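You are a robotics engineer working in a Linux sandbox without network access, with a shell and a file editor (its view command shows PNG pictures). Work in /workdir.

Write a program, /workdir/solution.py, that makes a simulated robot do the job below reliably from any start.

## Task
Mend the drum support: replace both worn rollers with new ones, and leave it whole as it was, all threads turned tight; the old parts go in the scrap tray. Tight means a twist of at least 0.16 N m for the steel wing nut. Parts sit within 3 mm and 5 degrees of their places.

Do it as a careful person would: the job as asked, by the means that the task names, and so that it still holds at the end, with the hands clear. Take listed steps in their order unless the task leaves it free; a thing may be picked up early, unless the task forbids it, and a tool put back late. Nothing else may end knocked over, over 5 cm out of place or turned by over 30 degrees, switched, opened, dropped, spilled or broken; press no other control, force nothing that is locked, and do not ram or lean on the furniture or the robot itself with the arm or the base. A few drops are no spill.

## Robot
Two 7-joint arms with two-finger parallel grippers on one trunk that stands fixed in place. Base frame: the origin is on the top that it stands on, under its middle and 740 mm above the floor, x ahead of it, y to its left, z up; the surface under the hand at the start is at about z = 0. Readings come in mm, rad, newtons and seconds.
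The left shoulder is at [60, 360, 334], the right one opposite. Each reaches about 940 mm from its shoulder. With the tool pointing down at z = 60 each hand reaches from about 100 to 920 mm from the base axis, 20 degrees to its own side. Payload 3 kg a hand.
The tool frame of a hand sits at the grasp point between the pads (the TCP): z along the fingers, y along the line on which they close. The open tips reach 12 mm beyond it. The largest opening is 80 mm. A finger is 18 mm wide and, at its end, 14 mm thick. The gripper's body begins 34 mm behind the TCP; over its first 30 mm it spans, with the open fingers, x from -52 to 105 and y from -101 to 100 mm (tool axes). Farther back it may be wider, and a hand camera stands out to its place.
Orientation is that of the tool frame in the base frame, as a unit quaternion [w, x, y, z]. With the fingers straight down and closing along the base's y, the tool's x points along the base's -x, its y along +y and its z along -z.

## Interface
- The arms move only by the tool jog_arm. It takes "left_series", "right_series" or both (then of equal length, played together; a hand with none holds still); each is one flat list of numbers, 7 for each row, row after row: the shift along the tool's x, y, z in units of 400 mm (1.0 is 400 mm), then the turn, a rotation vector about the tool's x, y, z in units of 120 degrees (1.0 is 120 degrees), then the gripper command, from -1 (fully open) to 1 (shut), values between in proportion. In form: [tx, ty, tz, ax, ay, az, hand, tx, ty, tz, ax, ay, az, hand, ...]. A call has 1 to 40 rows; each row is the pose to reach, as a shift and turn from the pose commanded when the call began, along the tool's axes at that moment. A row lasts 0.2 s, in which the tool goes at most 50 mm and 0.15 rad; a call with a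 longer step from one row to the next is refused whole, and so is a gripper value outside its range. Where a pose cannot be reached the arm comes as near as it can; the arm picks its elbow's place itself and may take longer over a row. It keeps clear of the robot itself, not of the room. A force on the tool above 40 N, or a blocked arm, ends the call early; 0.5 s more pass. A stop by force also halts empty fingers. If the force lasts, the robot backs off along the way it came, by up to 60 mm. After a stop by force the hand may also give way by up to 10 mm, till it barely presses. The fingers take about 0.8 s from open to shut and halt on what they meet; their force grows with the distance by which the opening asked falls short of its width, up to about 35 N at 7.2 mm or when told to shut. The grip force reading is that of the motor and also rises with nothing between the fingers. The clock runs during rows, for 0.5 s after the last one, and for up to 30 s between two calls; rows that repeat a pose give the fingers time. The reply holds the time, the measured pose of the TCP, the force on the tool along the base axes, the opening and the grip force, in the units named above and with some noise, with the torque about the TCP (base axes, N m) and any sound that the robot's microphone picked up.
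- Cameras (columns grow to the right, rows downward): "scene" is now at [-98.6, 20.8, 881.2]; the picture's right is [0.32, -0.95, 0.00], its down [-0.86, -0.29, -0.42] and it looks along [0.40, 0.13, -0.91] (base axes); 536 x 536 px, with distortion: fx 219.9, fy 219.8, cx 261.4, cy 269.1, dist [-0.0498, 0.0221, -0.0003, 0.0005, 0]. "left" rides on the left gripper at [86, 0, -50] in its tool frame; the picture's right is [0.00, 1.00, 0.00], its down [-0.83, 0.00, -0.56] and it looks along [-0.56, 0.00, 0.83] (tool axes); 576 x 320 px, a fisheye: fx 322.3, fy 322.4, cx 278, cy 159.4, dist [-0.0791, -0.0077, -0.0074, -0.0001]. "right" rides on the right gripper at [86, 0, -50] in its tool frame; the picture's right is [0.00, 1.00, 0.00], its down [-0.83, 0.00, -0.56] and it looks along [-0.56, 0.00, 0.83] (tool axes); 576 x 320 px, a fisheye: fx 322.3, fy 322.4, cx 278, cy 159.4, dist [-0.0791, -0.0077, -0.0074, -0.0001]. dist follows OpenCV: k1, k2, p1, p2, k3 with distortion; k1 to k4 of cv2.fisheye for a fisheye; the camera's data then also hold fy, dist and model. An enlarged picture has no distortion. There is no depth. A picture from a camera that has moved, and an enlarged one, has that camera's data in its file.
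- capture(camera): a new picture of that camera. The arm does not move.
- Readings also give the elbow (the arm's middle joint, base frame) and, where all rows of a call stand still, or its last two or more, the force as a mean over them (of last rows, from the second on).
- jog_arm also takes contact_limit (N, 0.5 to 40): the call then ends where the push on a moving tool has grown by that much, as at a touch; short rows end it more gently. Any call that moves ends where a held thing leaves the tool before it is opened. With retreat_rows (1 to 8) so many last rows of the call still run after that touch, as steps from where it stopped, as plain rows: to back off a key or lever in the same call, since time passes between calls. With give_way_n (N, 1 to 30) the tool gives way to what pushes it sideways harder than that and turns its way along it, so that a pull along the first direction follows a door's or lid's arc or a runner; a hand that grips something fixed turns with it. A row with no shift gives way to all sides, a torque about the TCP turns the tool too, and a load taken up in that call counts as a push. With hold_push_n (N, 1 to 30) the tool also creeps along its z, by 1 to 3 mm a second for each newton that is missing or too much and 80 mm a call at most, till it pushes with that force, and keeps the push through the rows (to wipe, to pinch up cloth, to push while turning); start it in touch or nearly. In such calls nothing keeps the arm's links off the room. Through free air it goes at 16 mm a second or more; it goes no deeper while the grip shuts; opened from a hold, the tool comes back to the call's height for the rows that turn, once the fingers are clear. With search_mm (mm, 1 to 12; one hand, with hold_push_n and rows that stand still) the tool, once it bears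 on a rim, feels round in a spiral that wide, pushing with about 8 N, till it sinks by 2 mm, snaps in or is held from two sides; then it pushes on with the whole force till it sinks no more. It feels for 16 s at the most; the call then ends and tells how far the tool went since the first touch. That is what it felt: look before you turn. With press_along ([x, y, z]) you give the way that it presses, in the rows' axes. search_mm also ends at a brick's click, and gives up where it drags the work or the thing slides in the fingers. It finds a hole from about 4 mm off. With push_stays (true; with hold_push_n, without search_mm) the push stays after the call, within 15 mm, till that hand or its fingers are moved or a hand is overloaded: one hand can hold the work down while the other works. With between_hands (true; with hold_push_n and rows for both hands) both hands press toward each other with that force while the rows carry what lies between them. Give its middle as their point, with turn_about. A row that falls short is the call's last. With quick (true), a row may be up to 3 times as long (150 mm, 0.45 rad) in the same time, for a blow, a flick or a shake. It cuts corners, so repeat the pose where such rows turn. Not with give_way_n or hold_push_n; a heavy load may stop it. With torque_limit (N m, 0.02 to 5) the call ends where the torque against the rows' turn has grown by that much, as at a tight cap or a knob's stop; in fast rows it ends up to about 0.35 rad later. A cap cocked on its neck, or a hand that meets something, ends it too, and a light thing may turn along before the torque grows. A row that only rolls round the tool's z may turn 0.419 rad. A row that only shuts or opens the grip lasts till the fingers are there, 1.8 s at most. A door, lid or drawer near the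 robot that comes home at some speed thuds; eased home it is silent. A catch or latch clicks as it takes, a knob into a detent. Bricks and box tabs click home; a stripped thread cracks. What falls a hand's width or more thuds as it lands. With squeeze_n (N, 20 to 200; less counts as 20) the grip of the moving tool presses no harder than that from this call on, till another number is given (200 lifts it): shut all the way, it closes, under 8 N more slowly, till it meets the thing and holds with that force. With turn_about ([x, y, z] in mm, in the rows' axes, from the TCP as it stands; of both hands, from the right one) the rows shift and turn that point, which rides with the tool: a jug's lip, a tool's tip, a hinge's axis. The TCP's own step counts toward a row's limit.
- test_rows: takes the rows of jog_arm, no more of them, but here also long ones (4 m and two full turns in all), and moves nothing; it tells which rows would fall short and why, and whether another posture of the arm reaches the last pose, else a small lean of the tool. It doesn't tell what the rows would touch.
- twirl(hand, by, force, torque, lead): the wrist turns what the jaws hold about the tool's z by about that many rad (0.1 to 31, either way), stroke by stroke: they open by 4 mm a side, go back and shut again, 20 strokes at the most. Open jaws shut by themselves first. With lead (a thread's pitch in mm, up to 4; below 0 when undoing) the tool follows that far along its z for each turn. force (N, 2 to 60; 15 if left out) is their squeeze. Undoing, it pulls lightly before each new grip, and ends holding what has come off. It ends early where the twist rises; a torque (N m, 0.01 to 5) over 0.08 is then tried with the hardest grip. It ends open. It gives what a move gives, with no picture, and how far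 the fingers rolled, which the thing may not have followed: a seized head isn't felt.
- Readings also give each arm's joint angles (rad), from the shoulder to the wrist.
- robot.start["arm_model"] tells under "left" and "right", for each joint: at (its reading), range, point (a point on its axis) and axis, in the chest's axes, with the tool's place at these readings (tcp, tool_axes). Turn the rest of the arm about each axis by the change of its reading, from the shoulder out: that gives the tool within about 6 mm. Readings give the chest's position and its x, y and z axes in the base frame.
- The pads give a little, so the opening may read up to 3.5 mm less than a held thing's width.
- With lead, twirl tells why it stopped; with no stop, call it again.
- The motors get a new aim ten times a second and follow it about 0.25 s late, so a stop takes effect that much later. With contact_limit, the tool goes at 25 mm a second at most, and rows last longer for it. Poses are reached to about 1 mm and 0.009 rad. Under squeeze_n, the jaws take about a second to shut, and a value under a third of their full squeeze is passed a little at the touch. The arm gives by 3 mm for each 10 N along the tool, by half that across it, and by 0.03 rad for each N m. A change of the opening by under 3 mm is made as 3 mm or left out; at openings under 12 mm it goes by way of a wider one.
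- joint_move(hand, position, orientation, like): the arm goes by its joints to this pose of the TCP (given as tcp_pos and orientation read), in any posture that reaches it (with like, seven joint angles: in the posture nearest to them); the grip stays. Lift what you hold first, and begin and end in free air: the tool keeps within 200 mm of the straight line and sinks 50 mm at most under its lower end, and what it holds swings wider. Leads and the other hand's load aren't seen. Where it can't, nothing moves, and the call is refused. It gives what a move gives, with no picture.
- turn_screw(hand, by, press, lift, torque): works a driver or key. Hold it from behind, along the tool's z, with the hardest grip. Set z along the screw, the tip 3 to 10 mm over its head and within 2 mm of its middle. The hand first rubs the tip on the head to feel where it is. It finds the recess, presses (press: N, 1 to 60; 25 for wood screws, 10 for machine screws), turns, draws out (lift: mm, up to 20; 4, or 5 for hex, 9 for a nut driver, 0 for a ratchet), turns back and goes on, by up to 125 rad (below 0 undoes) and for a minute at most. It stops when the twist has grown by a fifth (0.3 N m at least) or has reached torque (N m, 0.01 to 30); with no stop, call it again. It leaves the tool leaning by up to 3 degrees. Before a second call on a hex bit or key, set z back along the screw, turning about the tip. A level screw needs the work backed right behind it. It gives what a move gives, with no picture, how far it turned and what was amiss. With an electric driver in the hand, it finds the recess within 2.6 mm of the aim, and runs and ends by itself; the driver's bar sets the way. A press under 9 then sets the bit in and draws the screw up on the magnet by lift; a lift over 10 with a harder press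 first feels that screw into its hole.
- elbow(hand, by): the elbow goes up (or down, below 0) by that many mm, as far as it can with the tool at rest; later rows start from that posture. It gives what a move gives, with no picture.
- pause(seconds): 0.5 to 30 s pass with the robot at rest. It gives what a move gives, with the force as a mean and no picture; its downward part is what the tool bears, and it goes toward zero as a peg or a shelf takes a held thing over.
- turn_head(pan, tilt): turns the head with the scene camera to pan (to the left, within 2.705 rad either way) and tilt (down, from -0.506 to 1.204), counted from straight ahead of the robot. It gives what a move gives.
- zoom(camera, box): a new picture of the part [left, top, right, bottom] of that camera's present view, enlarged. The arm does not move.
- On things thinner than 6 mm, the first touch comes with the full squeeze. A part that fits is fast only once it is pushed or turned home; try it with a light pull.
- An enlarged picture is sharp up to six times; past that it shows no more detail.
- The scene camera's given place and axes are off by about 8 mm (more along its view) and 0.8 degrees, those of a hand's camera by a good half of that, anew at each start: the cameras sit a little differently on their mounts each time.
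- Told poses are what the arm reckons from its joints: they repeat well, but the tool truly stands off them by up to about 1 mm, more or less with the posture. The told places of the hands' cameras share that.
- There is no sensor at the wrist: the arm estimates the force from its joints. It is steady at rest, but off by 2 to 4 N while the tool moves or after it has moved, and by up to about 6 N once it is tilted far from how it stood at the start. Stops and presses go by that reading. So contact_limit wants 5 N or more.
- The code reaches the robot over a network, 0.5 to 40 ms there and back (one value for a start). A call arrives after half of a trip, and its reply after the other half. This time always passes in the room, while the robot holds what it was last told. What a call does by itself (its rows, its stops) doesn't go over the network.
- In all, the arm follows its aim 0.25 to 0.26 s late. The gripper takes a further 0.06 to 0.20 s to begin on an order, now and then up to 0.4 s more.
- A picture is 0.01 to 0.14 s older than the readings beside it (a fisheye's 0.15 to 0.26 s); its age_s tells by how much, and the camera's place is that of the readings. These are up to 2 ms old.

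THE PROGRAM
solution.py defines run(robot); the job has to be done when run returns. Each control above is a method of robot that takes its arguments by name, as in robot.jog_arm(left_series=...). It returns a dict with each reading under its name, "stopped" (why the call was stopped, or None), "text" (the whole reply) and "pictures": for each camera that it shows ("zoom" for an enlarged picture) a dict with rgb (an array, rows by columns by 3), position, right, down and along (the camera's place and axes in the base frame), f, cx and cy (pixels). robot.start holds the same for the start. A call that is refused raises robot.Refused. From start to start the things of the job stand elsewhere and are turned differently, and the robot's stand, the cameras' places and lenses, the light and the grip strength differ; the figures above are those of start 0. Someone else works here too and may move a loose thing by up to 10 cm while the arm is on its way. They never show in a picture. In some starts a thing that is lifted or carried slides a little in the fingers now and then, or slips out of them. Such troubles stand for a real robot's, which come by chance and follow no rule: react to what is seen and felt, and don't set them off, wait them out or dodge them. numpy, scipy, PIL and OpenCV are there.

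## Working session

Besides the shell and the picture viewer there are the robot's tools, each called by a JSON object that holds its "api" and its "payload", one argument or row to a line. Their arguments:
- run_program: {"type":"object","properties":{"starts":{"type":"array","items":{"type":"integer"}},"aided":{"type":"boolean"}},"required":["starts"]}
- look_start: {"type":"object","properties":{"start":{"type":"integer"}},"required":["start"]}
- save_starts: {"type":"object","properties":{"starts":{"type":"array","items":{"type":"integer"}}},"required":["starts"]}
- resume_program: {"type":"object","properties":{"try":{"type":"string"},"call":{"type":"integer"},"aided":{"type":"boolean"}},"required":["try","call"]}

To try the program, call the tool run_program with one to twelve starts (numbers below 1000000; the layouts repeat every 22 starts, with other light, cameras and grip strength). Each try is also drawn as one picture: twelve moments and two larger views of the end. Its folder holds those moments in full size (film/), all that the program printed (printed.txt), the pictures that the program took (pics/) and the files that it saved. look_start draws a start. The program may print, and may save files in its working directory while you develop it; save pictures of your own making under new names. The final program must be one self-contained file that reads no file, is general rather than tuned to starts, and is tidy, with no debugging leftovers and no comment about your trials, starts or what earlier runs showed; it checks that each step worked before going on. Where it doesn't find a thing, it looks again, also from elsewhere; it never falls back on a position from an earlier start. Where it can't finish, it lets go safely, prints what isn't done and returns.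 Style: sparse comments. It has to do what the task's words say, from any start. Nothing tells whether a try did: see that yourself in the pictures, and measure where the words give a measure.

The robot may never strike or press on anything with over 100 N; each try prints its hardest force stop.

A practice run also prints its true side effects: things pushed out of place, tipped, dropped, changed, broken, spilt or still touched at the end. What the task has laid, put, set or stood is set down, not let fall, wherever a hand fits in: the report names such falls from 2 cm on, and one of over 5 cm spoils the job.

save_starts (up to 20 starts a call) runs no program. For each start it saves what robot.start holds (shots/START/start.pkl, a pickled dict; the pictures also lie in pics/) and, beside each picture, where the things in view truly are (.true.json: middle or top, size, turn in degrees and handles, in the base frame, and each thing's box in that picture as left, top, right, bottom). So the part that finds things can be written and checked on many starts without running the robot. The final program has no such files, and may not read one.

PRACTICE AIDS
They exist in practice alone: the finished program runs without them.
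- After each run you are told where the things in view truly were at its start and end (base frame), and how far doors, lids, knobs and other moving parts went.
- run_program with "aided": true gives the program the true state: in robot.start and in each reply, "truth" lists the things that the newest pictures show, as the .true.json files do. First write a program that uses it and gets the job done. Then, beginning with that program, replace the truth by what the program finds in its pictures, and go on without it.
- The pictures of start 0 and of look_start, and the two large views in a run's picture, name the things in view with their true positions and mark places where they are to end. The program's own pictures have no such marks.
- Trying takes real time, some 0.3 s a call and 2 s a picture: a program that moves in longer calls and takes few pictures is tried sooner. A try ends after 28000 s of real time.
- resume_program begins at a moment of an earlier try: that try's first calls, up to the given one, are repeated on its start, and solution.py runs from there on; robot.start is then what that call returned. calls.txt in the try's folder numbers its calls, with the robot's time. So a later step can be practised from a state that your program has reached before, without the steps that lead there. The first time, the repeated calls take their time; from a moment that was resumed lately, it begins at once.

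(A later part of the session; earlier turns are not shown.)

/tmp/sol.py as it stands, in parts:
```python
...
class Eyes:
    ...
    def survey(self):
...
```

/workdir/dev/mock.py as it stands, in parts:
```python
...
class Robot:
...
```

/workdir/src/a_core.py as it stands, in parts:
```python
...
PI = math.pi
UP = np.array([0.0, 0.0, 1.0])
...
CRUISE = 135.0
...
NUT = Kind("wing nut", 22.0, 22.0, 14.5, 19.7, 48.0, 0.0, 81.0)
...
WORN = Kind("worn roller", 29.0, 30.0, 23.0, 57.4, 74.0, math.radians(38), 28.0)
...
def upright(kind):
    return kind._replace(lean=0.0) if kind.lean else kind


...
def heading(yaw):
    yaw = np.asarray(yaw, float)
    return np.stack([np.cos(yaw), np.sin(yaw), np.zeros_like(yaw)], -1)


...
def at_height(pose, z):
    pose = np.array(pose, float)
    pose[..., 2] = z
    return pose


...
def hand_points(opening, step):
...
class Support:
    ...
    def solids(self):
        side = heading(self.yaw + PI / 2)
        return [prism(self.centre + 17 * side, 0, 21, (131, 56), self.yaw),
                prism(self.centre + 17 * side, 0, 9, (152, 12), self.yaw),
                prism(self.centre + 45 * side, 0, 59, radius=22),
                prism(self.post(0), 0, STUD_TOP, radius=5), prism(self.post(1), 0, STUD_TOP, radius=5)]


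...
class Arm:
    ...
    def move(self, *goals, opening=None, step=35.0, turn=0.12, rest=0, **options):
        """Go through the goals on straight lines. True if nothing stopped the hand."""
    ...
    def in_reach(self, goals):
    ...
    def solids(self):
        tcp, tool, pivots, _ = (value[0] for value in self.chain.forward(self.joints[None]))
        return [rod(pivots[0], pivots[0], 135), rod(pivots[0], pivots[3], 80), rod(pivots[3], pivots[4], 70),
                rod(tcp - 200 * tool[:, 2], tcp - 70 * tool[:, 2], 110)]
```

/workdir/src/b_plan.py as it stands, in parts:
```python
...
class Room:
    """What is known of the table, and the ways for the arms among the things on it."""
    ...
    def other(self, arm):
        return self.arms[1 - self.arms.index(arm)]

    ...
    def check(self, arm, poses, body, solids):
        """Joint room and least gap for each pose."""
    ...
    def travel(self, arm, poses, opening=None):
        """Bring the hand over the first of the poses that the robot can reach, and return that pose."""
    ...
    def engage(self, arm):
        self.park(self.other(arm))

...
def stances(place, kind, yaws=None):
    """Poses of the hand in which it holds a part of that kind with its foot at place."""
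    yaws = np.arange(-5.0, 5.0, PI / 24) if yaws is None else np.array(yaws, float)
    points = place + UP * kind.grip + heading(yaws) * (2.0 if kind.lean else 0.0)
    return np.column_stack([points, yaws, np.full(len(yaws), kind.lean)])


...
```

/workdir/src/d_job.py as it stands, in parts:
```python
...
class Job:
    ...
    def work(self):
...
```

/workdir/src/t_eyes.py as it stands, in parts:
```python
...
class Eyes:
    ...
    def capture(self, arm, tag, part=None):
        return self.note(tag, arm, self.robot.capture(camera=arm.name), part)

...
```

```bash
cd /workdir && cat src/d_job.py
```

```text
# ---------------------------------------------------------------- the job

class Job:
    def __init__(self, robot):
        self.robot = robot
        self.room = Room([Arm(robot, "left"), Arm(robot, "right")])
        self.eyes = Eyes(robot, self.room)
        self.worker = self.helper = None

    # ---- getting ready

    def prepare(self):
        room = self.room
        self.eyes.survey()
        self.new = list(room.parts)
        support = room.support
        self.nuts, self.sleeves, self.worn = ([Part(kind, support.post(i) + UP * kind.seat, support.yaw, i) for i in (0, 1)]
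                                              for kind in (NUT, SLEEVE, WORN))
        self.bar = Part(BAR, support.centre + UP * BAR.seat, support.yaw, 0.5)
        room.parts += [*self.nuts, *self.sleeves, *self.worn, self.bar]
        self.worker = max(room.arms, key=self.fitness)
        self.helper = room.other(self.worker)
        for arm in (self.helper, self.worker):
            self.gauge(arm)

    def mounted(self):
        return [part for part in self.room.parts if part.post is not None]

    def fitness(self, arm):
        """How much of the job this arm can do alone."""
        room = self.room
        spans = [np.ptp(self.roll_range(arm, room.support.post(i))) for i in (0, 1)]
        reaches = [len(room.rank(arm, stances(part.place, NEW), NEW.opening, [part])) > 0 for part in self.new]
        distance = max(flat_distance(room.support.post(i), arm.chain.shoulder) for i in (0, 1))
        return 100 * (min(spans) > 1.25 * PI) + sum(reaches) + 2 * (len(self.tray_poses(arm)) > 0) - distance / 300

    def roll_range(self, arm, place):
        """The widest run of yaws through which the hand can turn over a post."""
        poses = stances(place + UP * NUT.seat, NUT, np.arange(-5.2, 5.2, 0.05))
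        room, gap = self.room.check(arm, poses, hand_points(60, 25), self.room.solids(self.mounted()))
        good = np.concatenate([[0], (room > 0.1) & (gap > 5), [0]])
        runs = np.flatnonzero(np.diff(good)).reshape(-1, 2)
        if not len(runs):
            return np.zeros(2)
        first, end = runs[np.diff(runs).argmax()]
        return poses[[first, end - 1], 3]

    def gauge(self, arm):
        """Look at the support from several sides, to learn where it and the hand's camera truly are."""
        room = self.room
        room.engage(arm)
        seen = []
        for post, height in ((0, 185), (0, CRUISE), (1, CRUISE), (1, 185)):
            poses, off = outlooks(room.support.post(post), [height])
            apart = [np.abs(wrap(poses[:, 3] - yaw)) for yaw in seen[-1:]]
            bonus = 8 * sum(apart) * (len(seen) % 2) - 0.25 * off
            try:
                room.travel(arm, room.rank(arm, poses, 80, bonus=bonus), opening=80)
            except OutOfReach:
                continue
            seen.append(arm.pose[3])
            self.eyes.gauge_view(arm, post)
        self.eyes.gauge(arm)

    # ---- taking hold and letting go

    def grip_poses(self, arm, part, place, kind):
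        if kind.name == NUT.name:
            yaws = turns_of(part.yaw + FLAT, PI)
        elif kind is BAR:
            yaws = turns_of(part.yaw, PI)
        else:
            yaws = None
        ignore = self.mounted() if part.post is not None and not kind.lean else []
        return self.room.rank(arm, stances(place, kind, yaws), kind.opening, [part, *ignore])

    def holding(self, arm, kind):
        return abs(arm.width - kind.width) < 2.5

    def lift(self, arm):
        """Raise the held part clear of everything."""
        part = arm.load
        arm.move(at_height(arm.pose, CRUISE), step=8 if part.post is not None else 15)
        self.confirm_load(arm)
        part.post = None

    def confirm_load(self, arm):
        if arm.stopped or not self.holding(arm, arm.load.kind):
            raise Setback(f"the {arm.load.kind.name} is not safe in the hand: {arm.stopped}")

    def close_on(self, arm, part, pose):
        if arm.feel_down(pose[2], step=4, limit=8):
            raise Setback(f"the hand met something on its way down to the {part.kind.name}")
        arm.grip(0)
        if not self.holding(arm, part.kind):
            raise Setback(f"the jaws missed the {part.kind.name} ({arm.width})")
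        arm.load, arm.twist = part, part.yaw - pose[3]

    def take_mounted(self, arm, part):
        kind = part.kind
        place = arm.support.post(part.post) + UP * kind.seat
        pose = self.room.travel(arm, self.grip_poses(arm, part, place, kind), kind.opening)
        arm.move(at_height(pose, pose[2] + 24), step=12)
        self.close_on(arm, part, pose)
        self.lift(arm)

    def take_loose(self, arm, part, kind):
        room = self.room
        for _ in range(4):
            pose = room.travel(arm, self.grip_poses(arm, part, part.place, kind), kind.opening)
            place, yaw = part.place.copy(), part.yaw
            for close in (False, True):
                if not self.eyes.spot(arm, part, close):
                    raise Setback(f"the {kind.name} is not where it was")
                if flat_distance(part.place, place) > 12 or (kind in (NUT, BAR) and abs(part.yaw - yaw) > 0.2):
                    break
                aim = stances(part.place, kind, [pose[3] + (part.yaw - yaw) * (kind in (NUT, BAR))])[0]
                aim_above = at_height(aim, part.place[2] + kind.height + 32)
                arm.move(at_height(aim, arm.pose[2]), aim_above, step=20, rest=2)
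            else:
                self.close_on(arm, part, aim)
                return self.lift(arm)
        raise Setback(f"the {kind.name} does not keep still")

    def release(self, arm, opening):
        part = arm.load
        arm.grip(opening)
        arm.load = None
        arm.move(at_height(arm.pose, arm.pose[2] + 24), step=8)
        arm.move(at_height(arm.pose, CRUISE))
        return part

    def lower(self, arm, z):
        """Lower the held part till it bears. Return how far above z that was."""
        for _ in range(4):
            before = arm.pose[2]
            touched = arm.feel_down(z - 4)
            if not self.holding(arm, arm.load.kind):
                self.confirm_load(arm)
            if not touched or arm.pose[2] < z + 2.5 or arm.pose[2] > before - 2.2:
                break
            arm.move(at_height(arm.pose, arm.pose[2] + 1.5))
        arm.stopped = None
        return arm.pose[2] - z

    def set_down(self, arm, pose, floor, opening):
        part = arm.load
        arm.move(at_height(pose, pose[2] + (14 if floor == 0 else 36)), step=20)
        self.confirm_load(arm)
        high = self.lower(arm, pose[2])
        print('   down', round(high, 1))
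        part.place = np.array([*(pose[:3] - heading(pose[3]) * (2 if pose[4] else 0))[:2], floor])
        part.yaw = pose[3] + arm.twist
        self.release(arm, opening)

    def set_aside(self, arm, takers=()):
        """Stand the held part on a bare spot of the table."""
        room, part = self.room, arm.load
        kind = part.kind if arm.pose[4] > 0.1 else upright(part.kind)
        part.yaw = arm.pose[3] + arm.twist
        for place in room.bare_spots(part, [arm, *(taker for taker, _ in takers)]):
            yaws = [arm.pose[3]] if part.kind is BAR else None
            poses = room.rank(arm, stances(place, kind, yaws), kind.opening)
            if len(poses) and all(len(self.grip_poses(taker, part, place, way)) for taker, way in takers):
                try:
                    pose = room.travel(arm, poses[:1])
                except OutOfReach:
                    continue
                self.eyes.held(arm)
                return self.set_down(arm, pose, 0.0, kind.opening)
        raise Trouble(f"no room on the table for the {kind.name}")

    # ---- the wing nuts

    def stroke_window(self, arm, place, grip_yaw):
        """The lower end of a half turn of the wrist with the grip in its upper half."""
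        low, high = self.roll_range(arm, place)
        starts = np.arange(low, high - PI, 0.02)
        if not len(starts):
            raise Trouble("the wrist cannot make half a turn over a post")
        into = (grip_yaw - starts) % PI
        score = np.minimum(np.minimum(starts - low, high - PI - starts), 0.4) + np.minimum(into, 1.7) - 3 * np.maximum(into - 2.9, 0)
        best = score.argmax()
        return starts[best], starts[best] + into[best]

    def unscrew(self, arm, nut):
        place = arm.support.post(nut.post) + UP * NUT.seat
        start, yaw = self.stroke_window(arm, place, nut.yaw + FLAT)
        pose = self.room.travel(arm, stances(place, NUT, [yaw]), 56)
        arm.move(at_height(pose, pose[2] + 24), step=12)
        self.close_on(arm, nut, pose)
        for stroke in range(20):
            turned = start + PI - arm.pose[3]
            pose = pose + (0, 0, THREAD_PITCH * turned / (2 * PI), 0, 0)
            pose[3] = start + PI
            arm.move(pose, turn=0.2 if stroke == 0 else 0.39)
            self.confirm_load(arm)
            nut.yaw += turned
            if stroke >= 9:
                z = arm.tcp[2]
                arm.move(at_height(pose, pose[2] + 4), rest=2)
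                print('   pull', stroke, round(arm.tcp[2] - z, 1))
                if arm.tcp[2] - z > 2.2:
                    return self.lift(arm)
                arm.move(pose)
            pose[3] = start
            self.swing_back(arm, pose)
        raise Trouble("a wing nut does not come off")

    def swing_back(self, arm, pose):
        """Let go of the nut, roll to the pose and grip it again."""
        rows = np.vstack([arm.pose, between(arm.pose, pose, 5, 0.4)])
        half = len(rows) // 2 + 1
        if not (arm.play(rows[:half], 56) and arm.play([*rows[half:], pose, pose], [56] * (len(rows) - half + 1) + [0])):
            raise Setback("the hand was stopped at a wing nut")
        self.confirm_load(arm)

    def screw_on(self, arm, nut, post):
        place = arm.support.post(post)
        start, yaw = self.stroke_window(arm, place, arm.support.yaw + FLAT)
        self.room.travel(arm, stances(place + UP * NUT.seat, NUT, [yaw]))
        self.thread(arm, place, NUT.seat + 9, yaw)
        pose = arm.pose.copy()
        pose[:2] = place[:2] if flat_distance(pose, place) < 0.8 else pose[:2]
        total = 0.0
        for stroke in range(18):
            turned = pose[3] - start
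            pose = pose - (0, 0, THREAD_PITCH * turned / (2 * PI), turned, 0)
            before = arm.pose[3]
            done = arm.move(pose, turn=0.39 if total + turned < 10 * PI else 0.14, torque_limit=0.5)
            total += before - arm.pose[3]
            if not done:
                print('   tight', stroke, round(math.degrees(total)), arm.stopped[:80], arm.width)
                break
            self.confirm_load(arm)
            pose = np.array([*place[:2], pose[2], start + PI, 0])
            self.swing_back(arm, pose)
        else:
            raise Trouble("a wing nut does not come tight")
        nut.post, nut.place = post, place + UP * NUT.seat
        self.release(arm, 56)

    # ---- putting parts on the posts

    def thread(self, arm, place, seat, yaw):
        """Lower the held part over the post at place till its foot is at seat."""
        part = arm.load
        offset = self.eyes.held(arm)
        if offset is None:
            raise Setback(f"the {part.kind.name} is not to be seen in the hand")
        pose = np.array([*(place - spin(yaw) @ offset), yaw, arm.pose[4]])
        goal = pose[2] + seat
        arm.move(at_height(pose, CRUISE), at_height(pose, min(CRUISE, pose[2] + STUD_TOP + 5)), step=8)
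        self.confirm_load(arm)
        for _ in range(4):
            high = self.lower(arm, goal)
            print('   thread', part.kind.name, round(high, 1), (arm.tcp - pose[:3])[:2].round(1))
            if high < 2.5:
                return
            arm.play([arm.pose] * 3, 0, hold_push_n=7, search_mm=5, press_along=(arm.aim_axes.T @ -UP).tolist())
            if not self.holding(arm, part.kind):
                self.confirm_load(arm)
            arm.move(np.array([*arm.pose[:2], arm.pose[2] + 1, *pose[3:]]))
        raise Setback(f"the {part.kind.name} does not go on")

    def put_on(self, arm, part, post):
        kind = part.kind
        place = arm.support.post(post)
        part.post = post
        if kind is BAR:
            poses = self.room.rank(arm, stances(place + UP * kind.seat, kind, turns_of(arm.support.yaw - arm.twist, 2 * PI)), kind.opening, self.mounted())
        else:
            poses = self.grip_poses(arm, part, place + UP * kind.seat, kind)
        part.post = None
        pose = self.room.travel(arm, poses)
        self.thread(arm, place, kind.seat, pose[3])
        part.post, part.place, part.yaw = post, place + UP * kind.seat, arm.support.yaw
        self.release(arm, kind.opening)

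    # ---- the scrap tray

    def tray_poses(self, arm):
        """Poses for standing a roller in a free end of the tray."""
        tray = self.room.tray
        inside = [part for part in self.worn if part.post is None and part is not arm.load and tray.holds(part.place)]
        ends = [-38, -34, -30, 30, 34, 38] if inside else [-35, 35]
        spots = tray.centre + grid(ends, [0], [Tray.FLOOR]) @ spin(tray.yaw).T
        solids = [tray.solid()] + [part.solid() for part in inside]
        space = clearance(solids, spots[:, None] + Part(WORN, UP).points())
        poses = [stances(spot, upright(WORN), np.arange(-5.0, 5.0, PI / 36)) for spot in spots]
        space = np.repeat(space, len(poses[0]))
        return self.room.rank(arm, np.vstack(poses)[space > 2], WORN.width + 8, bonus=3 * np.minimum(space[space > 2], 8))

    def into_tray(self, arm):
        for _ in range(4):
            centre, yaw = self.room.tray.centre, self.room.tray.yaw
            pose = self.room.travel(arm, self.tray_poses(arm))
            self.eyes.spot_tray(arm)
            if flat_distance(self.room.tray.centre, centre) < 2 and abs(wrap(self.room.tray.yaw - yaw, PI)) < 0.03:
                self.eyes.held(arm)
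                return self.set_down(arm, pose, Tray.FLOOR, WORN.width + 8)
        raise Setback("the scrap tray does not keep still")

    # ---- steps, each with its second attempts

    def take(self, arm, part, kind=None):
        self.room.engage(arm)
        if part.post is None:
            self.take_loose(arm, part, kind or part.kind)
        elif part.kind is NUT:
            self.unscrew(arm, part)
        else:
            self.take_mounted(arm, part)

    def remove(self, part, takers=()):
        if part.post is not None:
            self.take(self.worker, part)
            self.set_aside(self.worker, takers)

    def tray_arm(self):
        return self.worker if len(self.tray_poses(self.worker)) else self.helper

    def bring_near(self, part, arm, kind):
        """Have the other arm move a loose part, if this one cannot take it where it lies."""
        if not len(self.grip_poses(arm, part, part.place, kind)):
            other = self.room.other(arm)
            fits = len(self.grip_poses(other, part, part.place, upright(kind)))
            self.take(other, part, upright(kind) if fits else part.kind)
            self.set_aside(other, [(arm, kind)])

    def scrap(self, part):
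        arm = self.tray_arm()
        self.remove(part, [(arm, upright(WORN))])
        self.bring_near(part, arm, upright(WORN))
        self.take(arm, part, upright(WORN))
        self.into_tray(arm)

    def fit(self, part, post):
        arm = self.worker
        if part.kind is NEW and not len(self.grip_poses(arm, part, part.place, NEW)):
            places = (part.place, self.room.support.post(post) + UP * NEW.seat)
            if all(len(self.grip_poses(self.helper, part, place, NEW)) for place in places):
                arm = self.helper
        self.bring_near(part, arm, part.kind)
        self.take(arm, part)
        if part.kind is NUT:
            self.screw_on(arm, part, post)
        else:
            self.put_on(arm, part, post)

    def recover(self, part):
        for arm in self.room.arms:
            if arm.load and self.holding(arm, part.kind) and part.post is None:
                arm.move(at_height(arm.pose, CRUISE), step=8)
                self.set_aside(arm)
            elif not arm.parked:
                if arm.load:
                    part.place = arm.tcp * (1, 1, 0)
                    print('   LOST at', arm.tcp, arm.width)
                    self.eyes.capture(arm, 'lost', part)
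                arm.load = None
                arm.grip(part.kind.opening)
                arm.move(at_height(arm.pose, max(CRUISE, arm.pose[2])), step=10)
                self.eyes.capture(arm, 'lost', part)
                self.room.park(arm)
        self.eyes.seek(part)
        if part.place[2] > 25:
            post = 0.5 if part.kind is BAR else int(flat_distance(part.place, self.room.support.post(0)) > 90)
            part.post = post if flat_distance(part.place, self.room.support.post(post)) < 4 else None
        else:
            part.post = None

    def attempt(self, step, part, *more):
        print(step.__name__, part.kind.name, part.place.round())
        for _ in range(4):
            try:
                return step(part, *more)
            except Setback as setback:
                print("setback:", setback)
                self.recover(part)
        raise Trouble(f"gave up on the {part.kind.name}")

    def work(self):
        self.prepare()
        print('worker', self.worker.name)
        for part in (*self.nuts, self.bar, *self.sleeves):
            self.attempt(self.remove, part)
        for part in self.worn:
            self.attempt(self.remove, part, [(self.tray_arm(), upright(WORN))])
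        for part in self.worn:
            self.attempt(self.scrap, part)
        for parts in (self.new, self.sleeves):
            for post, part in enumerate(parts):
                self.attempt(self.fit, part, post)
        self.attempt(self.fit, self.bar, 0.5)
        for post, part in enumerate(self.nuts):
            self.attempt(self.fit, part, post)
        self.room.park(self.worker)


def run(robot):
    job = Job(robot)
    try:
        job.work()
    except Trouble as trouble:
        print("Not done:", trouble)
```

```bash
cd /workdir && cat dev/mock.py dev/lg.py dev_cam.py mont.py; ls runs/017_start0 runs/017_start5/pics | head -100
```

```text
import sys,os,json,pickle,time,math,types,io,contextlib,traceback
import numpy as np
from scipy.spatial.transform import Rotation as Rot
S=types.ModuleType('S')
exec(compile(''.join(open(f'/workdir/src/{n}.py').read() for n in ('a_core','b_plan','t_eyes','d_job')),'/tmp/sol.py','exec'),S.__dict__)
open('/tmp/sol.py','w').write(''.join(open(f'/workdir/src/{n}.py').read() for n in ('a_core','b_plan','t_eyes','d_job')))
S.json=types.SimpleNamespace(dump=lambda *a:None)
W={'steel wing nut':19.7,'tie bar':5.8,'spacer sleeve':20.3,'worn roller':57.4,'new roller':57.4}
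SEAT={'steel wing nut':90,'tie bar':76,'spacer sleeve':58,'worn roller':28,'new roller':28}
class Robot:
    class Refused(Exception): pass
    def __init__(s,n,jitter=0):
        s.start=pickle.load(open(f'/workdir/shots/{n}/start.pkl','rb'))
        s.th=json.load(open(f'/workdir/shots/{n}/pics/000_scene.true.json'))['things']; s.start['truth']=s.th
        s.posts=[np.array(t['centre'][:2]) for t in s.th if t['name']=='worn roller']; s.posts.append(sum(s.posts)/2)
        s.tray=[dict(centre=t['top']) for t in s.th if t['name']=='drum scrap'][0]
        s.st={}; s.calls=0; s.log=[]
        for h in ('left','right'):
            q=s.start[h+'_orientation']
            s.st[h]=dict(p=np.array(s.start[h+'_tcp_pos']),R=Rot.from_quat([*q[1:],q[0]]).as_matrix(),w=80,held=None,yaw=0.0,chain=S.Chain(s.start['arm_model'][h],np.array(s.start['chest position'])),q=np.array(s.start[h+'_joint angles']))
        for t in s.th:
            if t['name']=='steel wing nut': t['turn']=0.0
    def reply(s,stopped=None,text=''):
        s.calls+=1; r=dict(stopped=stopped,text=text,clock=0,truth=json.loads(json.dumps(s.th)))
        for h,a in s.st.items():
            q=Rot.from_matrix(a['R']).as_quat(); p=a['p'].copy(); t=a['held']
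            if t and t.get('turn') is not None: p[2]=95.5+t['turn']*1.5/6.283
            r.update({h+'_tcp_pos':p,h+'_orientation':[q[3],*q[:3]],h+'_gripper_width':a['w'],h+'_joint angles':a['q']})
        return r
    def capture(s,**k): return s.reply()
    zoom=capture; elbow=capture; pause=capture
    def test_rows(s,**k): return s.reply()
    def jog_arm(s,**k):
        h='left' if 'left_series' in k else 'right'; a=s.st[h]; rows=np.array(k[h+'_series']).reshape(-1,7); assert len(rows)<=40
        p0,R0=a['p'].copy(),a['R'].copy(); stop=None
        for r in rows:
            p=p0+R0@r[:3]*400; R=R0@Rot.from_rotvec(r[3:6]*2.0944).as_matrix(); w=40*(1-r[6])
            rv=Rot.from_matrix(a['R'].T@R).as_rotvec(); assert np.linalg.norm(p-a['p'])<=50 and (np.linalg.norm(rv)<=.15 or (abs(rv[2])<.419 and np.linalg.norm(rv[:2])<.01)),(p-a['p'],rv)
            dy=S.wrap(math.atan2(R[1,1],R[0,1])-math.pi/2-a['yaw']); t=a['held']
            if t and w>W[t['name']]: a['held']=t=None
            if t:
                if t.get('turn') is not None:
                    if t['turn']+dy<-0.01: stop='the torque grew'; break
                    t['turn']+=dy; t['centre'][2]=92+t['turn']*1.5/6.283
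                    if t['turn']>12*math.pi-.01: t['turn']=None
                if t.get('turn') is None:
                    c=p+S.spin(a['yaw']+dy)@a['off']; on=min(np.linalg.norm(c[:2]-x) for x in s.posts)<3
                    floor=SEAT[t['name']] if on else (4 if np.linalg.norm(c[:2]-s.tray['centre'][:2])<50 else 0); hh=t['size'][2]/2
                    if c[2]-hh<floor-.3 and p[2]<a['p'][2]:
                        assert 'contact_limit' in k,'crash'
                        p[2]+=floor-(c[2]-hh); c[2]=floor+hh; stop="on the row's line"
                        if on and 'nut' in t['name']: t['turn']=12*math.pi-.02
                    t['centre']=c.tolist(); t['foot_top_z']=[c[2]-hh,c[2]+hh]
                t['yaw']+=math.degrees(dy)
            a['p'],a['R']=p,R; a['yaw']+=dy; a['q']=np.array([0,0,0,0,0,0,a['yaw']*a['chain'].senses[1]])
            if not t:
                a['w']=w
                for t in s.th:
                    if t['name'] in W and w<W[t['name']] and np.linalg.norm(p[:2]-t['centre'][:2])<5 and (abs(p[2]-t['centre'][2]-5)<9 or (t.get('turn') is not None and p[2]<108)):
                        a['held']=t; a['w']=W[t['name']]; a['off']=(t['centre']-p)@S.spin(a['yaw']); s.log.append((h[0],t['name'][-6:])); break
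            if stop: break
        lean=math.asin(a['R'][2,0]); a['q']=a['chain'].joints_for(np.array([[*a['p'],a['yaw'],lean]]))[0][0]
        return s.reply(stop)
if __name__=='__main__':
    os.chdir('/tmp')
    for n in map(int,sys.argv[1:]):
        r=Robot(n); t=time.process_time(); o=io.StringIO()
        with contextlib.redirect_stdout(o):
            try: S.run(r)
            except Exception: print('Not done',traceback.format_exc())
        L=o.getvalue(); bad=[l for l in L.split('\n') if l.startswith(('setback','worker'))]
        print(n,r.calls,'calls',round(time.process_time()-t),'s',bad,L[L.find('Not done'):] if 'Not done' in L else 'OK',''.join(x[0] for x in r.log if x[1]=='roller'))
        if len(sys.argv)==2: print(L)
import json,glob,sys,numpy as np
def entries(run):
    L=json.load(open(f'{run}/log.json'))[1:]
    P=[p for p in sorted(glob.glob(f'{run}/pics/*.png')) if not p.split('/')[-1].startswith('000_')]
    for l,p in zip(L,P): l['png']=p
    return L
if __name__=='__main__':
    for l in entries(sys.argv[1]):
        print(l['png'].split('/')[-1],l['tag'],l['arm'],l['pose'] and np.round(l['pose'],1).tolist(),l['part'] and l['part'][0],[(t['centre'],t['yaw']) for t in l['truth'] if sys.argv[2] in t['name'] and 'centre' in t])
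import numpy as np, cv2, json, pickle
from PIL import Image
def load(path):
    c=json.load(open(path.replace('.png','.json')))
    for k in ('position','right','down','along','dist'):
        if k in c: c[k]=np.array(c[k],float)
    c['rgb']=np.array(Image.open(path).convert('RGB'))
    return c
def project(c,P):
    d=np.asarray(P,float)-c['position']
    z=d@c['along']; x=d@c['right']; y=d@c['down']
    m=c.get('model')
    if m=='fisheye':
        r=np.hypot(x,y)+1e-9; t=np.arctan2(r,z); k=c['dist']; t2=t*t
        s=t*(1+t2*(k[0]+t2*(k[1]+t2*(k[2]+t2*k[3]))))/r
        a,b=x*s,y*s
    else:
        a,b=x/z,y/z
        if m=='radial':
            k=c['dist']; r2=a*a+b*b; g=1+r2*(k[0]+r2*(k[1]+r2*k[4]))
            a,b=a*g+2*k[2]*a*b+k[3]*(r2+2*a*a), b*g+k[2]*(r2+2*b*b)+2*k[3]*a*b
    return np.stack([c['cx']+c['f']*a,c['cy']+c.get('fy',c['f'])*b],-1)
def topview(c,x0,x1,y0,y1,z,res):
    X,Y=np.meshgrid(np.arange(x1,x0,-res),np.arange(y1,y0,-res),indexing='ij')
    uv=project(c,np.stack([X,Y,np.full(X.shape,z)],-1)).astype(np.float32)
    return cv2.remap(c['rgb'],uv[...,0],uv[...,1],cv2.INTER_LINEAR)
import sys
from PIL import Image
out=sys.argv[1]; nc=int(sys.argv[2]); sc=float(sys.argv[3]); fs=sys.argv[4:]
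ims=[Image.open(f).convert('RGB') for f in fs]
ims=[im.resize((int(im.width*sc),int(im.height*sc)),Image.LANCZOS) for im in ims]
w=max(i.width for i in ims);h=max(i.height for i in ims)
W=Image.new('RGB',(w*nc,h*((len(ims)+nc-1)//nc)))
for i,im in enumerate(ims): W.paste(im,((i%nc)*w,(i//nc)*h))
W.save(out)
runs/017_start0:
calls.txt
film
film.png
log.json
pics
printed.txt
solution.py

runs/017_start5/pics:
000_left.json
000_left.png
000_right.json
000_right.png
000_scene.json
000_scene.png
006_right.json
006_right.png
007_zoom.json
007_zoom.png
012_zoom.json
012_zoom.png
017_zoom.json
017_zoom.png
022_zoom.json
022_zoom.png
028_left.json
028_left.png
029_zoom.json
029_zoom.png
036_zoom.json
036_zoom.png
039_zoom.json
039_zoom.png
044_zoom.json
044_zoom.png
126_zoom.json
126_zoom.png
208_zoom.json
208_zoom.png
224_zoom.json
224_zoom.png
240_zoom.json
240_zoom.png
255_zoom.json
255_zoom.png
270_zoom.json
270_zoom.png
286_zoom.json
286_zoom.png
295_left.json
295_left.png
297_zoom.json
297_zoom.png
305_left.json
305_left.png
306_zoom.json
306_zoom.png
317_left.json
317_left.png
319_zoom.json
319_zoom.png
328_left.json
328_left.png
329_zoom.json
329_zoom.png
341_right.json
341_right.png
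343_zoom.json
343_zoom.png
350_zoom.json
350_zoom.png
361_left.json
361_left.png
363_zoom.json
363_zoom.png
371_zoom.json
371_zoom.png
386_left.json
386_left.png
388_zoom.json
388_zoom.png
396_zoom.json
396_zoom.png
406_left.json
406_left.png
408_zoom.json
408_zoom.png
416_zoom.json
416_zoom.png
426_left.json
426_left.png
428_zoom.json
428_zoom.png
436_left.json
436_left.png
439_left.json
439_left.png
442_scene.json
442_scene.png
```

View /workdir/start0/pics/000_scene.png

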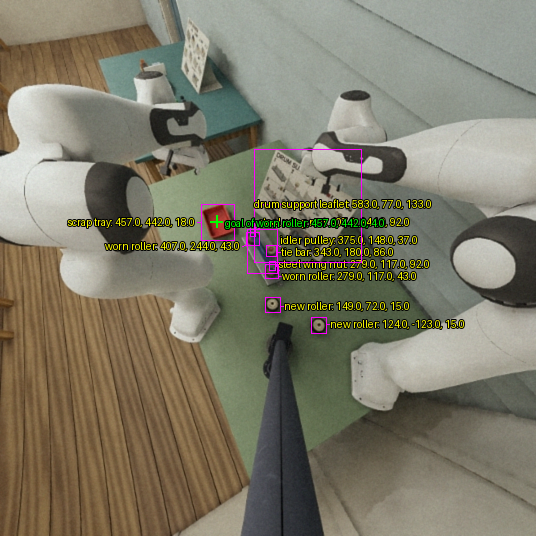

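```bash
cd /workdir && time python dev/mock.py 12 | tail -40; tail -30 runs/017_start0/printed.txt | cut -c1-300
```

```text
   pull 12 4.0
   held wing nut [  0.6   0.4 -14.5] tilt 0 w 19.7 
   down -0.0
remove wing nut [ 449. -287.   81.]
   pull 9 0.0
   pull 10 0.0
   pull 11 0.0
   pull 12 4.0
   held wing nut [  0.3   0.7 -14.5] tilt 0 w 19.7 
   down -0.0
remove tie bar [ 385. -223.   76.]
   held tie bar [  0.   0. -19.] tilt 0 w 5.8 
   down -0.0
remove sleeve [ 321. -159.   58.]
   held sleeve [ -0.2  -0.7 -15. ] tilt 0 w 20.3 
   down -0.0
remove sleeve [ 449. -287.   58.]
   held sleeve [  0.2  -0.7 -15. ] tilt 0 w 20.3 
   down 0.0
remove worn roller [ 321. -159.   28.]
   held worn roller [ -2.   -0.7 -23. ] tilt 0 w 57.4 
   down 0.0
remove worn roller [ 449. -287.   28.]
   held worn roller [ -1.5  -0.6 -23. ] tilt 0 w 57.4 
   down 0.0
scrap worn roller [248. -16.   0.]
setback: the left arm finds no way to its next place
   held worn roller [  0.   0. -23.] tilt 0 w 57.4 SLID
   down 0.0
setback: the left arm finds no way to its next place
   held worn roller [ -0.   0. -23.] tilt 0 w 57.4 
   down -0.0
setback: the left arm finds no way to its next place
   held worn roller [ -0.   0. -23.] tilt 0 w 57.4 
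   down -0.0
setback: the left arm finds no way to its next place
   held worn roller [ -0.   0. -23.] tilt 0 w 57.4 
   down 0.0
Not done: gave up on the worn roller

   down -1.0
fit new roller [149.  72.   0.]
   held new roller [ -2.1  -0.2 -22.7] tilt 0 w 56.2 
   thread new roller -0.4 [0.3 0.3]
fit new roller [ 124. -123.    0.]
   held new roller [ -2.   -0.3 -22.3] tilt 0 w 57.4 
   thread new roller -0.4 [-0.4  0.3]
fit sleeve [488. 320.   0.]
   held sleeve [  0.7  -0.1 -15.4] tilt 0 w 19.0 
   thread sleeve -0.3 [-0.2 -0.4]
fit sleeve [200. -16.   0.]
   held sleeve [  0.3   0.  -14.9] tilt 0 w 20.2 
   thread sleeve -0.2 [ 0.3 -0.6]
fit tie bar [ 312. -272.    0.]
   held tie bar [ -0.6   0.4 -19.6] tilt 0 w 5.8 
   thread tie bar -0.6 [ 0.5 -0.5]
fit wing nut [248. -96.   0.]
setback: the left arm finds no way to its next place
   held wing nut [ -0.3   0.3 -14.3] tilt 1 w 19.7 
   down 0.0
setback: the left arm finds no way to its next place
   held wing nut [  0.6  -0.3 -14.2] tilt 0 w 19.7 
   down -0.3
setback: the left arm finds no way to its next place
   held wing nut [  0.2   0.6 -14.1] tilt 0 w 19.7 
   down -0.4
setback: the left arm finds no way to its next place
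   held wing nut [ -0.2   0.1 -13.8] tilt 0 w 19.7 
   down -0.4
Not done: gave up on the wing nut
real	0m10.748s
user	0m10.738s
sys	0m0.120s
```

```bash
cd /workdir && cat > /tmp/dbg12.py <<'EOF'
import sys; sys.path.insert(0,'/workdir/dev'); sys.argv=['x']
import mock, numpy as np, os, io, contextlib
S=mock.S; os.chdir('/tmp')
r=mock.Robot(12)
job=S.Job(r)
orig=S.Room.travel
def tr(self,arm,poses,opening=None):
    try: return orig(self,arm,poses,opening)
    except S.OutOfReach:
        sys.stdout=sys.__stdout__
        print(arm.name,arm.pose.round(2),len(poses),np.round(poses[:10],2), self.other(arm).pose.round(1), self.tray.centre,self.tray.yaw)
        body = S.hand_points(arm.opening, 30)
        for i,s in enumerate(self.solids()+self.other(arm).solids()):
            ro,g=self.check(arm,np.array([arm.pose,S.at_height(poses[0],135)]),body,[s]); print(i,ro.round(2),g.round())
        raise SystemExit
S.Room.travel=tr
sys.stdout=io.StringIO()
job.work()
EOF
python /tmp/dbg12.py; grep -n -i "test_rows" runs/017_start0/calls.txt | tail -5 | cut -c1-400
```

```text
left [248.71 -15.82 135.    -0.29   0.  ] 0 [] [ 4.24e+02 -5.44e+02  5.00e+02 -5.00e-01  0.00e+00] [ 129. -141.    0.] -1.3264502315156905
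445:445 643.5 s test_rows
455:455 652.8 s test_rows
465:465 664.2 s test_rows
466:466 664.2 s test_rows
469:469 666.0 s test_rowsTraceback (most recent call last):
  File "/tmp/dbg12.py", line 8, in tr
    try: return orig(self,arm,poses,opening)
                ~~~~^^^^^^^^^^^^^^^^^^^^^^^^
  File "/tmp/sol.py", line 484, in travel
    raise OutOfReach(f"the {arm.name} arm finds no way to its next place")
S.OutOfReach: the left arm finds no way to its next place

During handling of the above exception, another exception occurred:

Traceback (most recent call last):
  File "/tmp/dbg12.py", line 18, in <module>
    job.work()
    ~~~~~~~~^^
  File "/tmp/sol.py", line 1073, in work
    self.attempt(self.scrap, part)
    ~~~~~~~~~~~~^^^^^^^^^^^^^^^^^^
  File "/tmp/sol.py", line 1059, in attempt
    return step(part, *more)
  File "/tmp/sol.py", line 1018, in scrap
    self.into_tray(arm)
    ~~~~~~~~~~~~~~^^^^^
  File "/tmp/sol.py", line 979, in into_tray
    pose = self.room.travel(arm, self.tray_poses(arm))
  File "/tmp/dbg12.py", line 14, in tr
    ro,g=self.check(arm,np.array([arm.pose,S.at_height(poses[0],135)]),body,[s]); print(i,ro.round(2),g.round())
                                                       ~~~~~^^^
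IndexError: index 0 is out of bounds for axis 0 with size 0
```

```bash
cd /workdir && cat > /tmp/dbg12.py <<'EOF'
import sys; sys.path.insert(0,'/workdir/dev'); sys.argv=['x']
import mock, numpy as np, os, io, contextlib
S=mock.S; os.chdir('/tmp')
r=mock.Robot(12)
job=S.Job(r)
job.eyes.survey()
self=job.room
tray=self.tray
np.set_printoptions(linewidth=250,suppress=True)
for arm in self.arms:
  for e in (-35,35):
    spot=tray.centre+S.heading(tray.yaw)*e+S.UP*4
    poses=S.stances(spot,S.upright(S.WORN),np.arange(-5,5,.4))
    body=S.hand_points(65,9)
    print(arm.name,spot.round())
    for i,s in enumerate(self.solids()):
        ro,g=self.check(arm,poses,body,[s])
        if i==0: print('room',ro.round(2))
        if (g[ro>0]<15).any(): print(i,g.round())
EOF
python /tmp/dbg12.py
```

```text
left [ 121. -107.    4.]
room [ 0.09  0.49  0.83  0.83  0.83  0.83  0.83  0.83  0.83  0.83  0.83  0.83  0.83  0.44  0.04 -0.36 -0.76 -1.16 -1.56 -1.96 -2.36 -2.76 -3.16 -3.56 -3.96]
0 [ 18.  51.  59.  61.  60.  38.  12.  11.  22.  42.  18.  18.  29.  33.  11. -99. -99. -99. -99. -99. -99. -99. -99. -99. -99.]
1 [ 23.  38.  39.  36.  41.   8.  -7.  -1.  29.  16. -13.   3.  37.   3.  -5. -99. -99. -99. -99. -99. -99. -99. -99. -99. -99.]
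2 [-10. -10. -10. -10. -10. -10. -10. -10. -10. -10. -10. -10. -10. -10. -10. -99. -99. -99. -99. -99. -99. -99. -99. -99. -99.]
3 [-27. -27. -27. -27. -27. -27. -27. -27. -27. -27. -27. -27. -27. -27. -27. -99. -99. -99. -99. -99. -99. -99. -99. -99. -99.]
15 [  3.   1.   1.   6.  -2.  -3.  -3.   2.   3.   1.   1.   5.  -3.  -3.  -3. -99. -99. -99. -99. -99. -99. -99. -99. -99. -99.]
left [ 137. -175.    4.]
room [ 0.07  0.47  0.87  0.95  0.95  0.95  0.95  0.95  0.95  0.95  0.95  0.95  0.85  0.45  0.05 -0.35 -0.75 -1.15 -1.55 -1.95 -2.35 -2.75 -3.15 -3.55 -3.95]
3 [ -9.  -9.  -9.  -9.  -9.  -9.  -9.  -9.  -9.  -9.  -9.  -9.  -9.  -9.  -9. -99. -99. -99. -99. -99. -99. -99. -99. -99. -99.]
5 [ 15.  31.  37.  20.  22.  29.  58.  58.  58.  58.  33.  21.  21.  33.  37. -99. -99. -99. -99. -99. -99. -99. -99. -99. -99.]
15 [  3.   1.   1.   6.  -2.  -3.  -3.   2.   3.   1.   1.   5.  -3.  -3.  -3. -99. -99. -99. -99. -99. -99. -99. -99. -99. -99.]
right [ 121. -107.    4.]
room [-4.26 -3.86 -3.46 -3.06 -2.66 -2.26 -1.86 -1.46 -1.06 -0.66 -0.26 -0.08 -0.08 -0.08 -0.08 -0.08 -0.08 -0.08 -0.08 -0.08 -0.08 -0.08 -0.08 -0.08 -0.08]
right [ 137. -175.    4.]
room [-4.1  -3.7  -3.3  -2.9  -2.5  -2.1  -1.7  -1.3  -0.9  -0.5  -0.38 -0.38 -0.38 -0.38 -0.38 -0.38 -0.38 -0.38 -0.38 -0.38 -0.38 -0.38 -0.38 -0.38 -0.38]
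```

```bash
cd /workdir && python mont.py /tmp/a.png 2 1.4 shots/12/pics/000_scene.png shots/21/pics/000_scene.png
```

```text
(no output)
```

View /tmp/a.png

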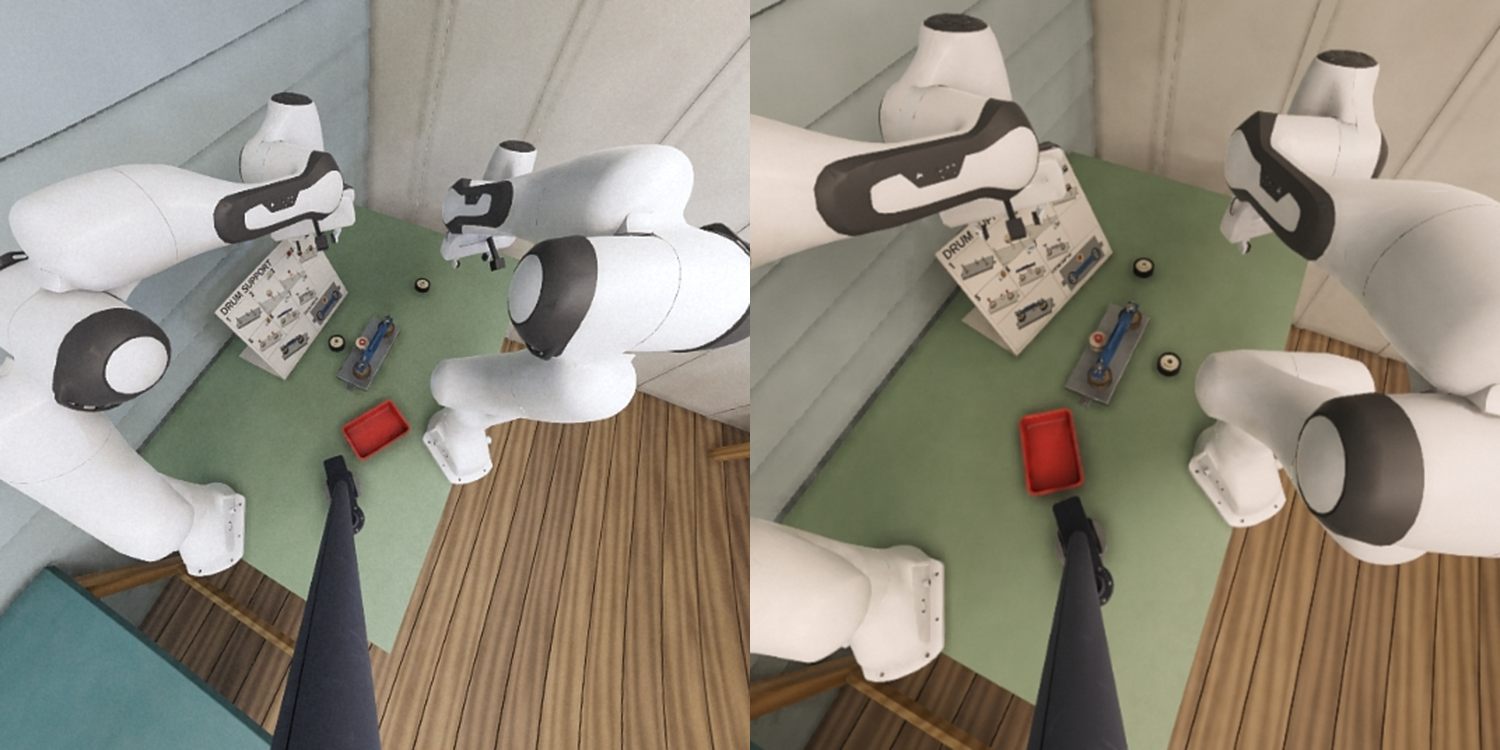

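```bash
cd /workdir && cat > dev/e11.py <<'EOF'

def run(robot):
    job = Job(robot)
    job.eyes.survey()
    room = job.room
    tray = room.tray
    np.set_printoptions(linewidth=200, suppress=True)
    for arm in room.arms:
        room.engage(arm)
        room.travel(arm, stances(np.array([260., -60, 0]), NUT, [-0.6 if arm.name == 'left' else 1.0]), 65)
        for e in (-35, 35):
            spot = tray.centre + heading(tray.yaw) * e + UP * 4
            for yaw in tray.yaw + PI * np.array([-1, -0.5, 0, 0.5, 1]):
                pose = stances(spot, upright(WORN), [yaw])[0]
                print(arm.name, pose.round(1), arm.in_reach([at_height(pose, CRUISE), pose]))
        if arm.name == 'left':
            for e in (35, -35):
                pose = stances(tray.centre + heading(tray.yaw) * e + UP * 4, upright(WORN), [tray.yaw])[0]
                try:
                    print(arm.move(at_height(pose, CRUISE), rest=2), arm.joints.round(2), arm.tcp)
                    print(arm.move(at_height(pose, 30), rest=2, step=10), arm.joints.round(2), arm.tcp)
                    robot.capture(camera='scene')
                    arm.move(at_height(pose, CRUISE))
                except Setback as s:
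                    print(s, arm.joints, arm.tcp)
EOF
cat src/a_core.py src/b_plan.py src/t_eyes.py src/d_job.py dev/e11.py > solution.py
```

```text
(no output)
```

{"api": "run_program", "payload": {
  "starts": [12],
  "aided": true
}}

```text
start 12: the program ran to its end; ended at 28 s after 37 calls; force stops 0; side effects: none; picture: runs/018_start12/film.png
truly, at the start (base frame, mm): new roller middle [616.0, -498.0, 15.0], turned -113.0 degrees; spacer sleeve middle [322.0, -159.0, 67.0], turned -45.0 degrees; new roller middle [462.0, -113.0, 15.0], turned -83.0 degrees; spacer sleeve middle [449.0, -286.0, 67.0], turned -45.0 degrees; tie bar middle [385.0, -223.0, 86.0], turned -45.0 degrees; idler pulley middle [417.0, -191.0, 37.0], turned -45.0 degrees; steel wing nut middle [322.0, -159.0, 92.0], turned -45.0 degrees; steel wing nut middle [449.0, -286.0, 92.0], turned -45.0 degrees; pulley clip middle [417.0, -191.0, 52.0], turned -45.0 degrees; worn roller middle [322.0, -159.0, 43.0], turned -45.0 degrees; worn roller middle [449.0, -286.0, 43.0], turned -45.0 degrees; drum scrap top [129.0, -141.0, 4.0], turned -76.0 degrees; drum support leaflet middle [600.0, 2.0, 133.0], turned -46.0 degrees
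truly, at the end (base frame, mm): new roller middle [616.0, -498.0, 15.0], turned -113.0 degrees; spacer sleeve middle [322.0, -159.0, 67.0], turned -45.0 degrees; new roller middle [462.0, -113.0, 15.0], turned -83.0 degrees; tie bar middle [385.0, -223.0, 86.0], turned -45.0 degrees; idler pulley middle [417.0, -191.0, 37.0], turned -45.0 degrees; steel wing nut middle [322.0, -159.0, 92.0], turned -45.0 degrees; steel wing nut middle [449.0, -286.0, 92.0], turned -45.0 degrees; pulley clip middle [417.0, -191.0, 52.0], turned -45.0 degrees; worn roller middle [322.0, -159.0, 43.0], turned -45.0 degrees; worn roller middle [449.0, -286.0, 43.0], turned -45.0 degrees; drum scrap top [129.0, -141.0, 4.0], turned -76.0 degrees; scrap tray middle [129.0, -141.0, 18.0], turned -76.0 degrees; drum support leaflet middle [600.0, 2.0, 133.0], turned -46.0 degrees
pose)
right [ 120.5 -107.    27.    -4.5    0. ] False
   test [260. -60. 135.   1.   0.] [[120.53, -107.04, 135.0, -2.9, 0.0], [120.53, -107.04, 27.0, -2.9, 0.0]] [ 0.274 -0.18   0.778  2.843  0.291  0.447 -0.218] right hand would fall short: row 3, 4, 5 (row 3: joint 7 at its end (1 is at the shoulder); short by 6.0 mm and 0.157 rad; another posture of the arm reaches the last pose)
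right [ 120.5 -107.    27.    -2.9    0. ] False
right [ 120.5 -107.    27.    -1.3    0. ] True
right [ 120.5 -107.    27.     0.2    0. ] True
right [ 120.5 -107.    27.     1.8    0. ] True
   test [260. -60. 135.   1.   0.] [[137.47, -174.96, 135.0, -4.47, 0.0], [137.47, -174.96, 27.0, -4.47, 0.0]] [ 0.274 -0.18   0.778  2.843  0.291  0.447 -0.218] right hand would fall short: row 4, 5, 6, 7 (row 4: joint 7 at its end (1 is at the shoulder); short by 23.0 mm and 0.75 rad; another posture of the arm reaches the last pose)
right [ 137.5 -175.    27.    -4.5    0. ] False
   test [260. -60. 135.   1.   0.] [[137.47, -174.96, 135.0, -2.9, 0.0], [137.47, -174.96, 27.0, -2.9, 0.0]] [ 0.274 -0.18   0.778  2.843  0.291  0.447 -0.218] right hand would fall short: row 3, 4, 5 (row 3: joint 2, 4 at its end (1 is at the shoulder); short by 20.0 mm and 0.419 rad; another posture of the arm reaches the last pose)
right [ 137.5 -175.    27.    -2.9    0. ] False
   test [260. -60. 135.   1.   0.] [[137.47, -174.96, 135.0, -1.33, 0.0], [137.47, -174.96, 27.0, -1.33, 0.0]] [ 0.274 -0.18   0.778  2.843  0.291  0.447 -0.218] right hand would fall short: row 2, 3, 4 (row 2: joint 2, 4 at its end (1 is at the shoulder); short by 6.0 mm and 0.07 rad; another posture of the arm reaches the last pose)
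right [ 137.5 -175.    27.    -1.3    0. ] False
   test [260. -60. 135.   1.   0.] [[137.47, -174.96, 135.0, 0.24, 0.0], [137.47, -174.96, 27.0, 0.24, 0.0]] [ 0.274 -0.18   0.778  2.843  0.291  0.447 -0.218] right hand would fall short: row 2, 3 (row 2: joint 4 at its end (1 is at the shoulder); short by 63.0 mm and 0.279 rad; another posture of the arm reaches the last pose)
right [ 137.5 -175.    27.     0.2    0. ] False
   test [260. -60. 135.   1.   0.] [[137.47, -174.96, 135.0, 1.82, 0.0], [137.47, -174.96, 27.0, 1.82, 0.0]] [ 0.274 -0.18   0.778  2.843  0.291  0.447 -0.218] right hand would fall short: row 2, 3 (row 2: joint 4 at its end (1 is at the shoulder); short by 63.0 mm and 0.314 rad; another posture of the arm reaches the last pose)
right [ 137.5 -175.    27.     1.8    0. ] False
```

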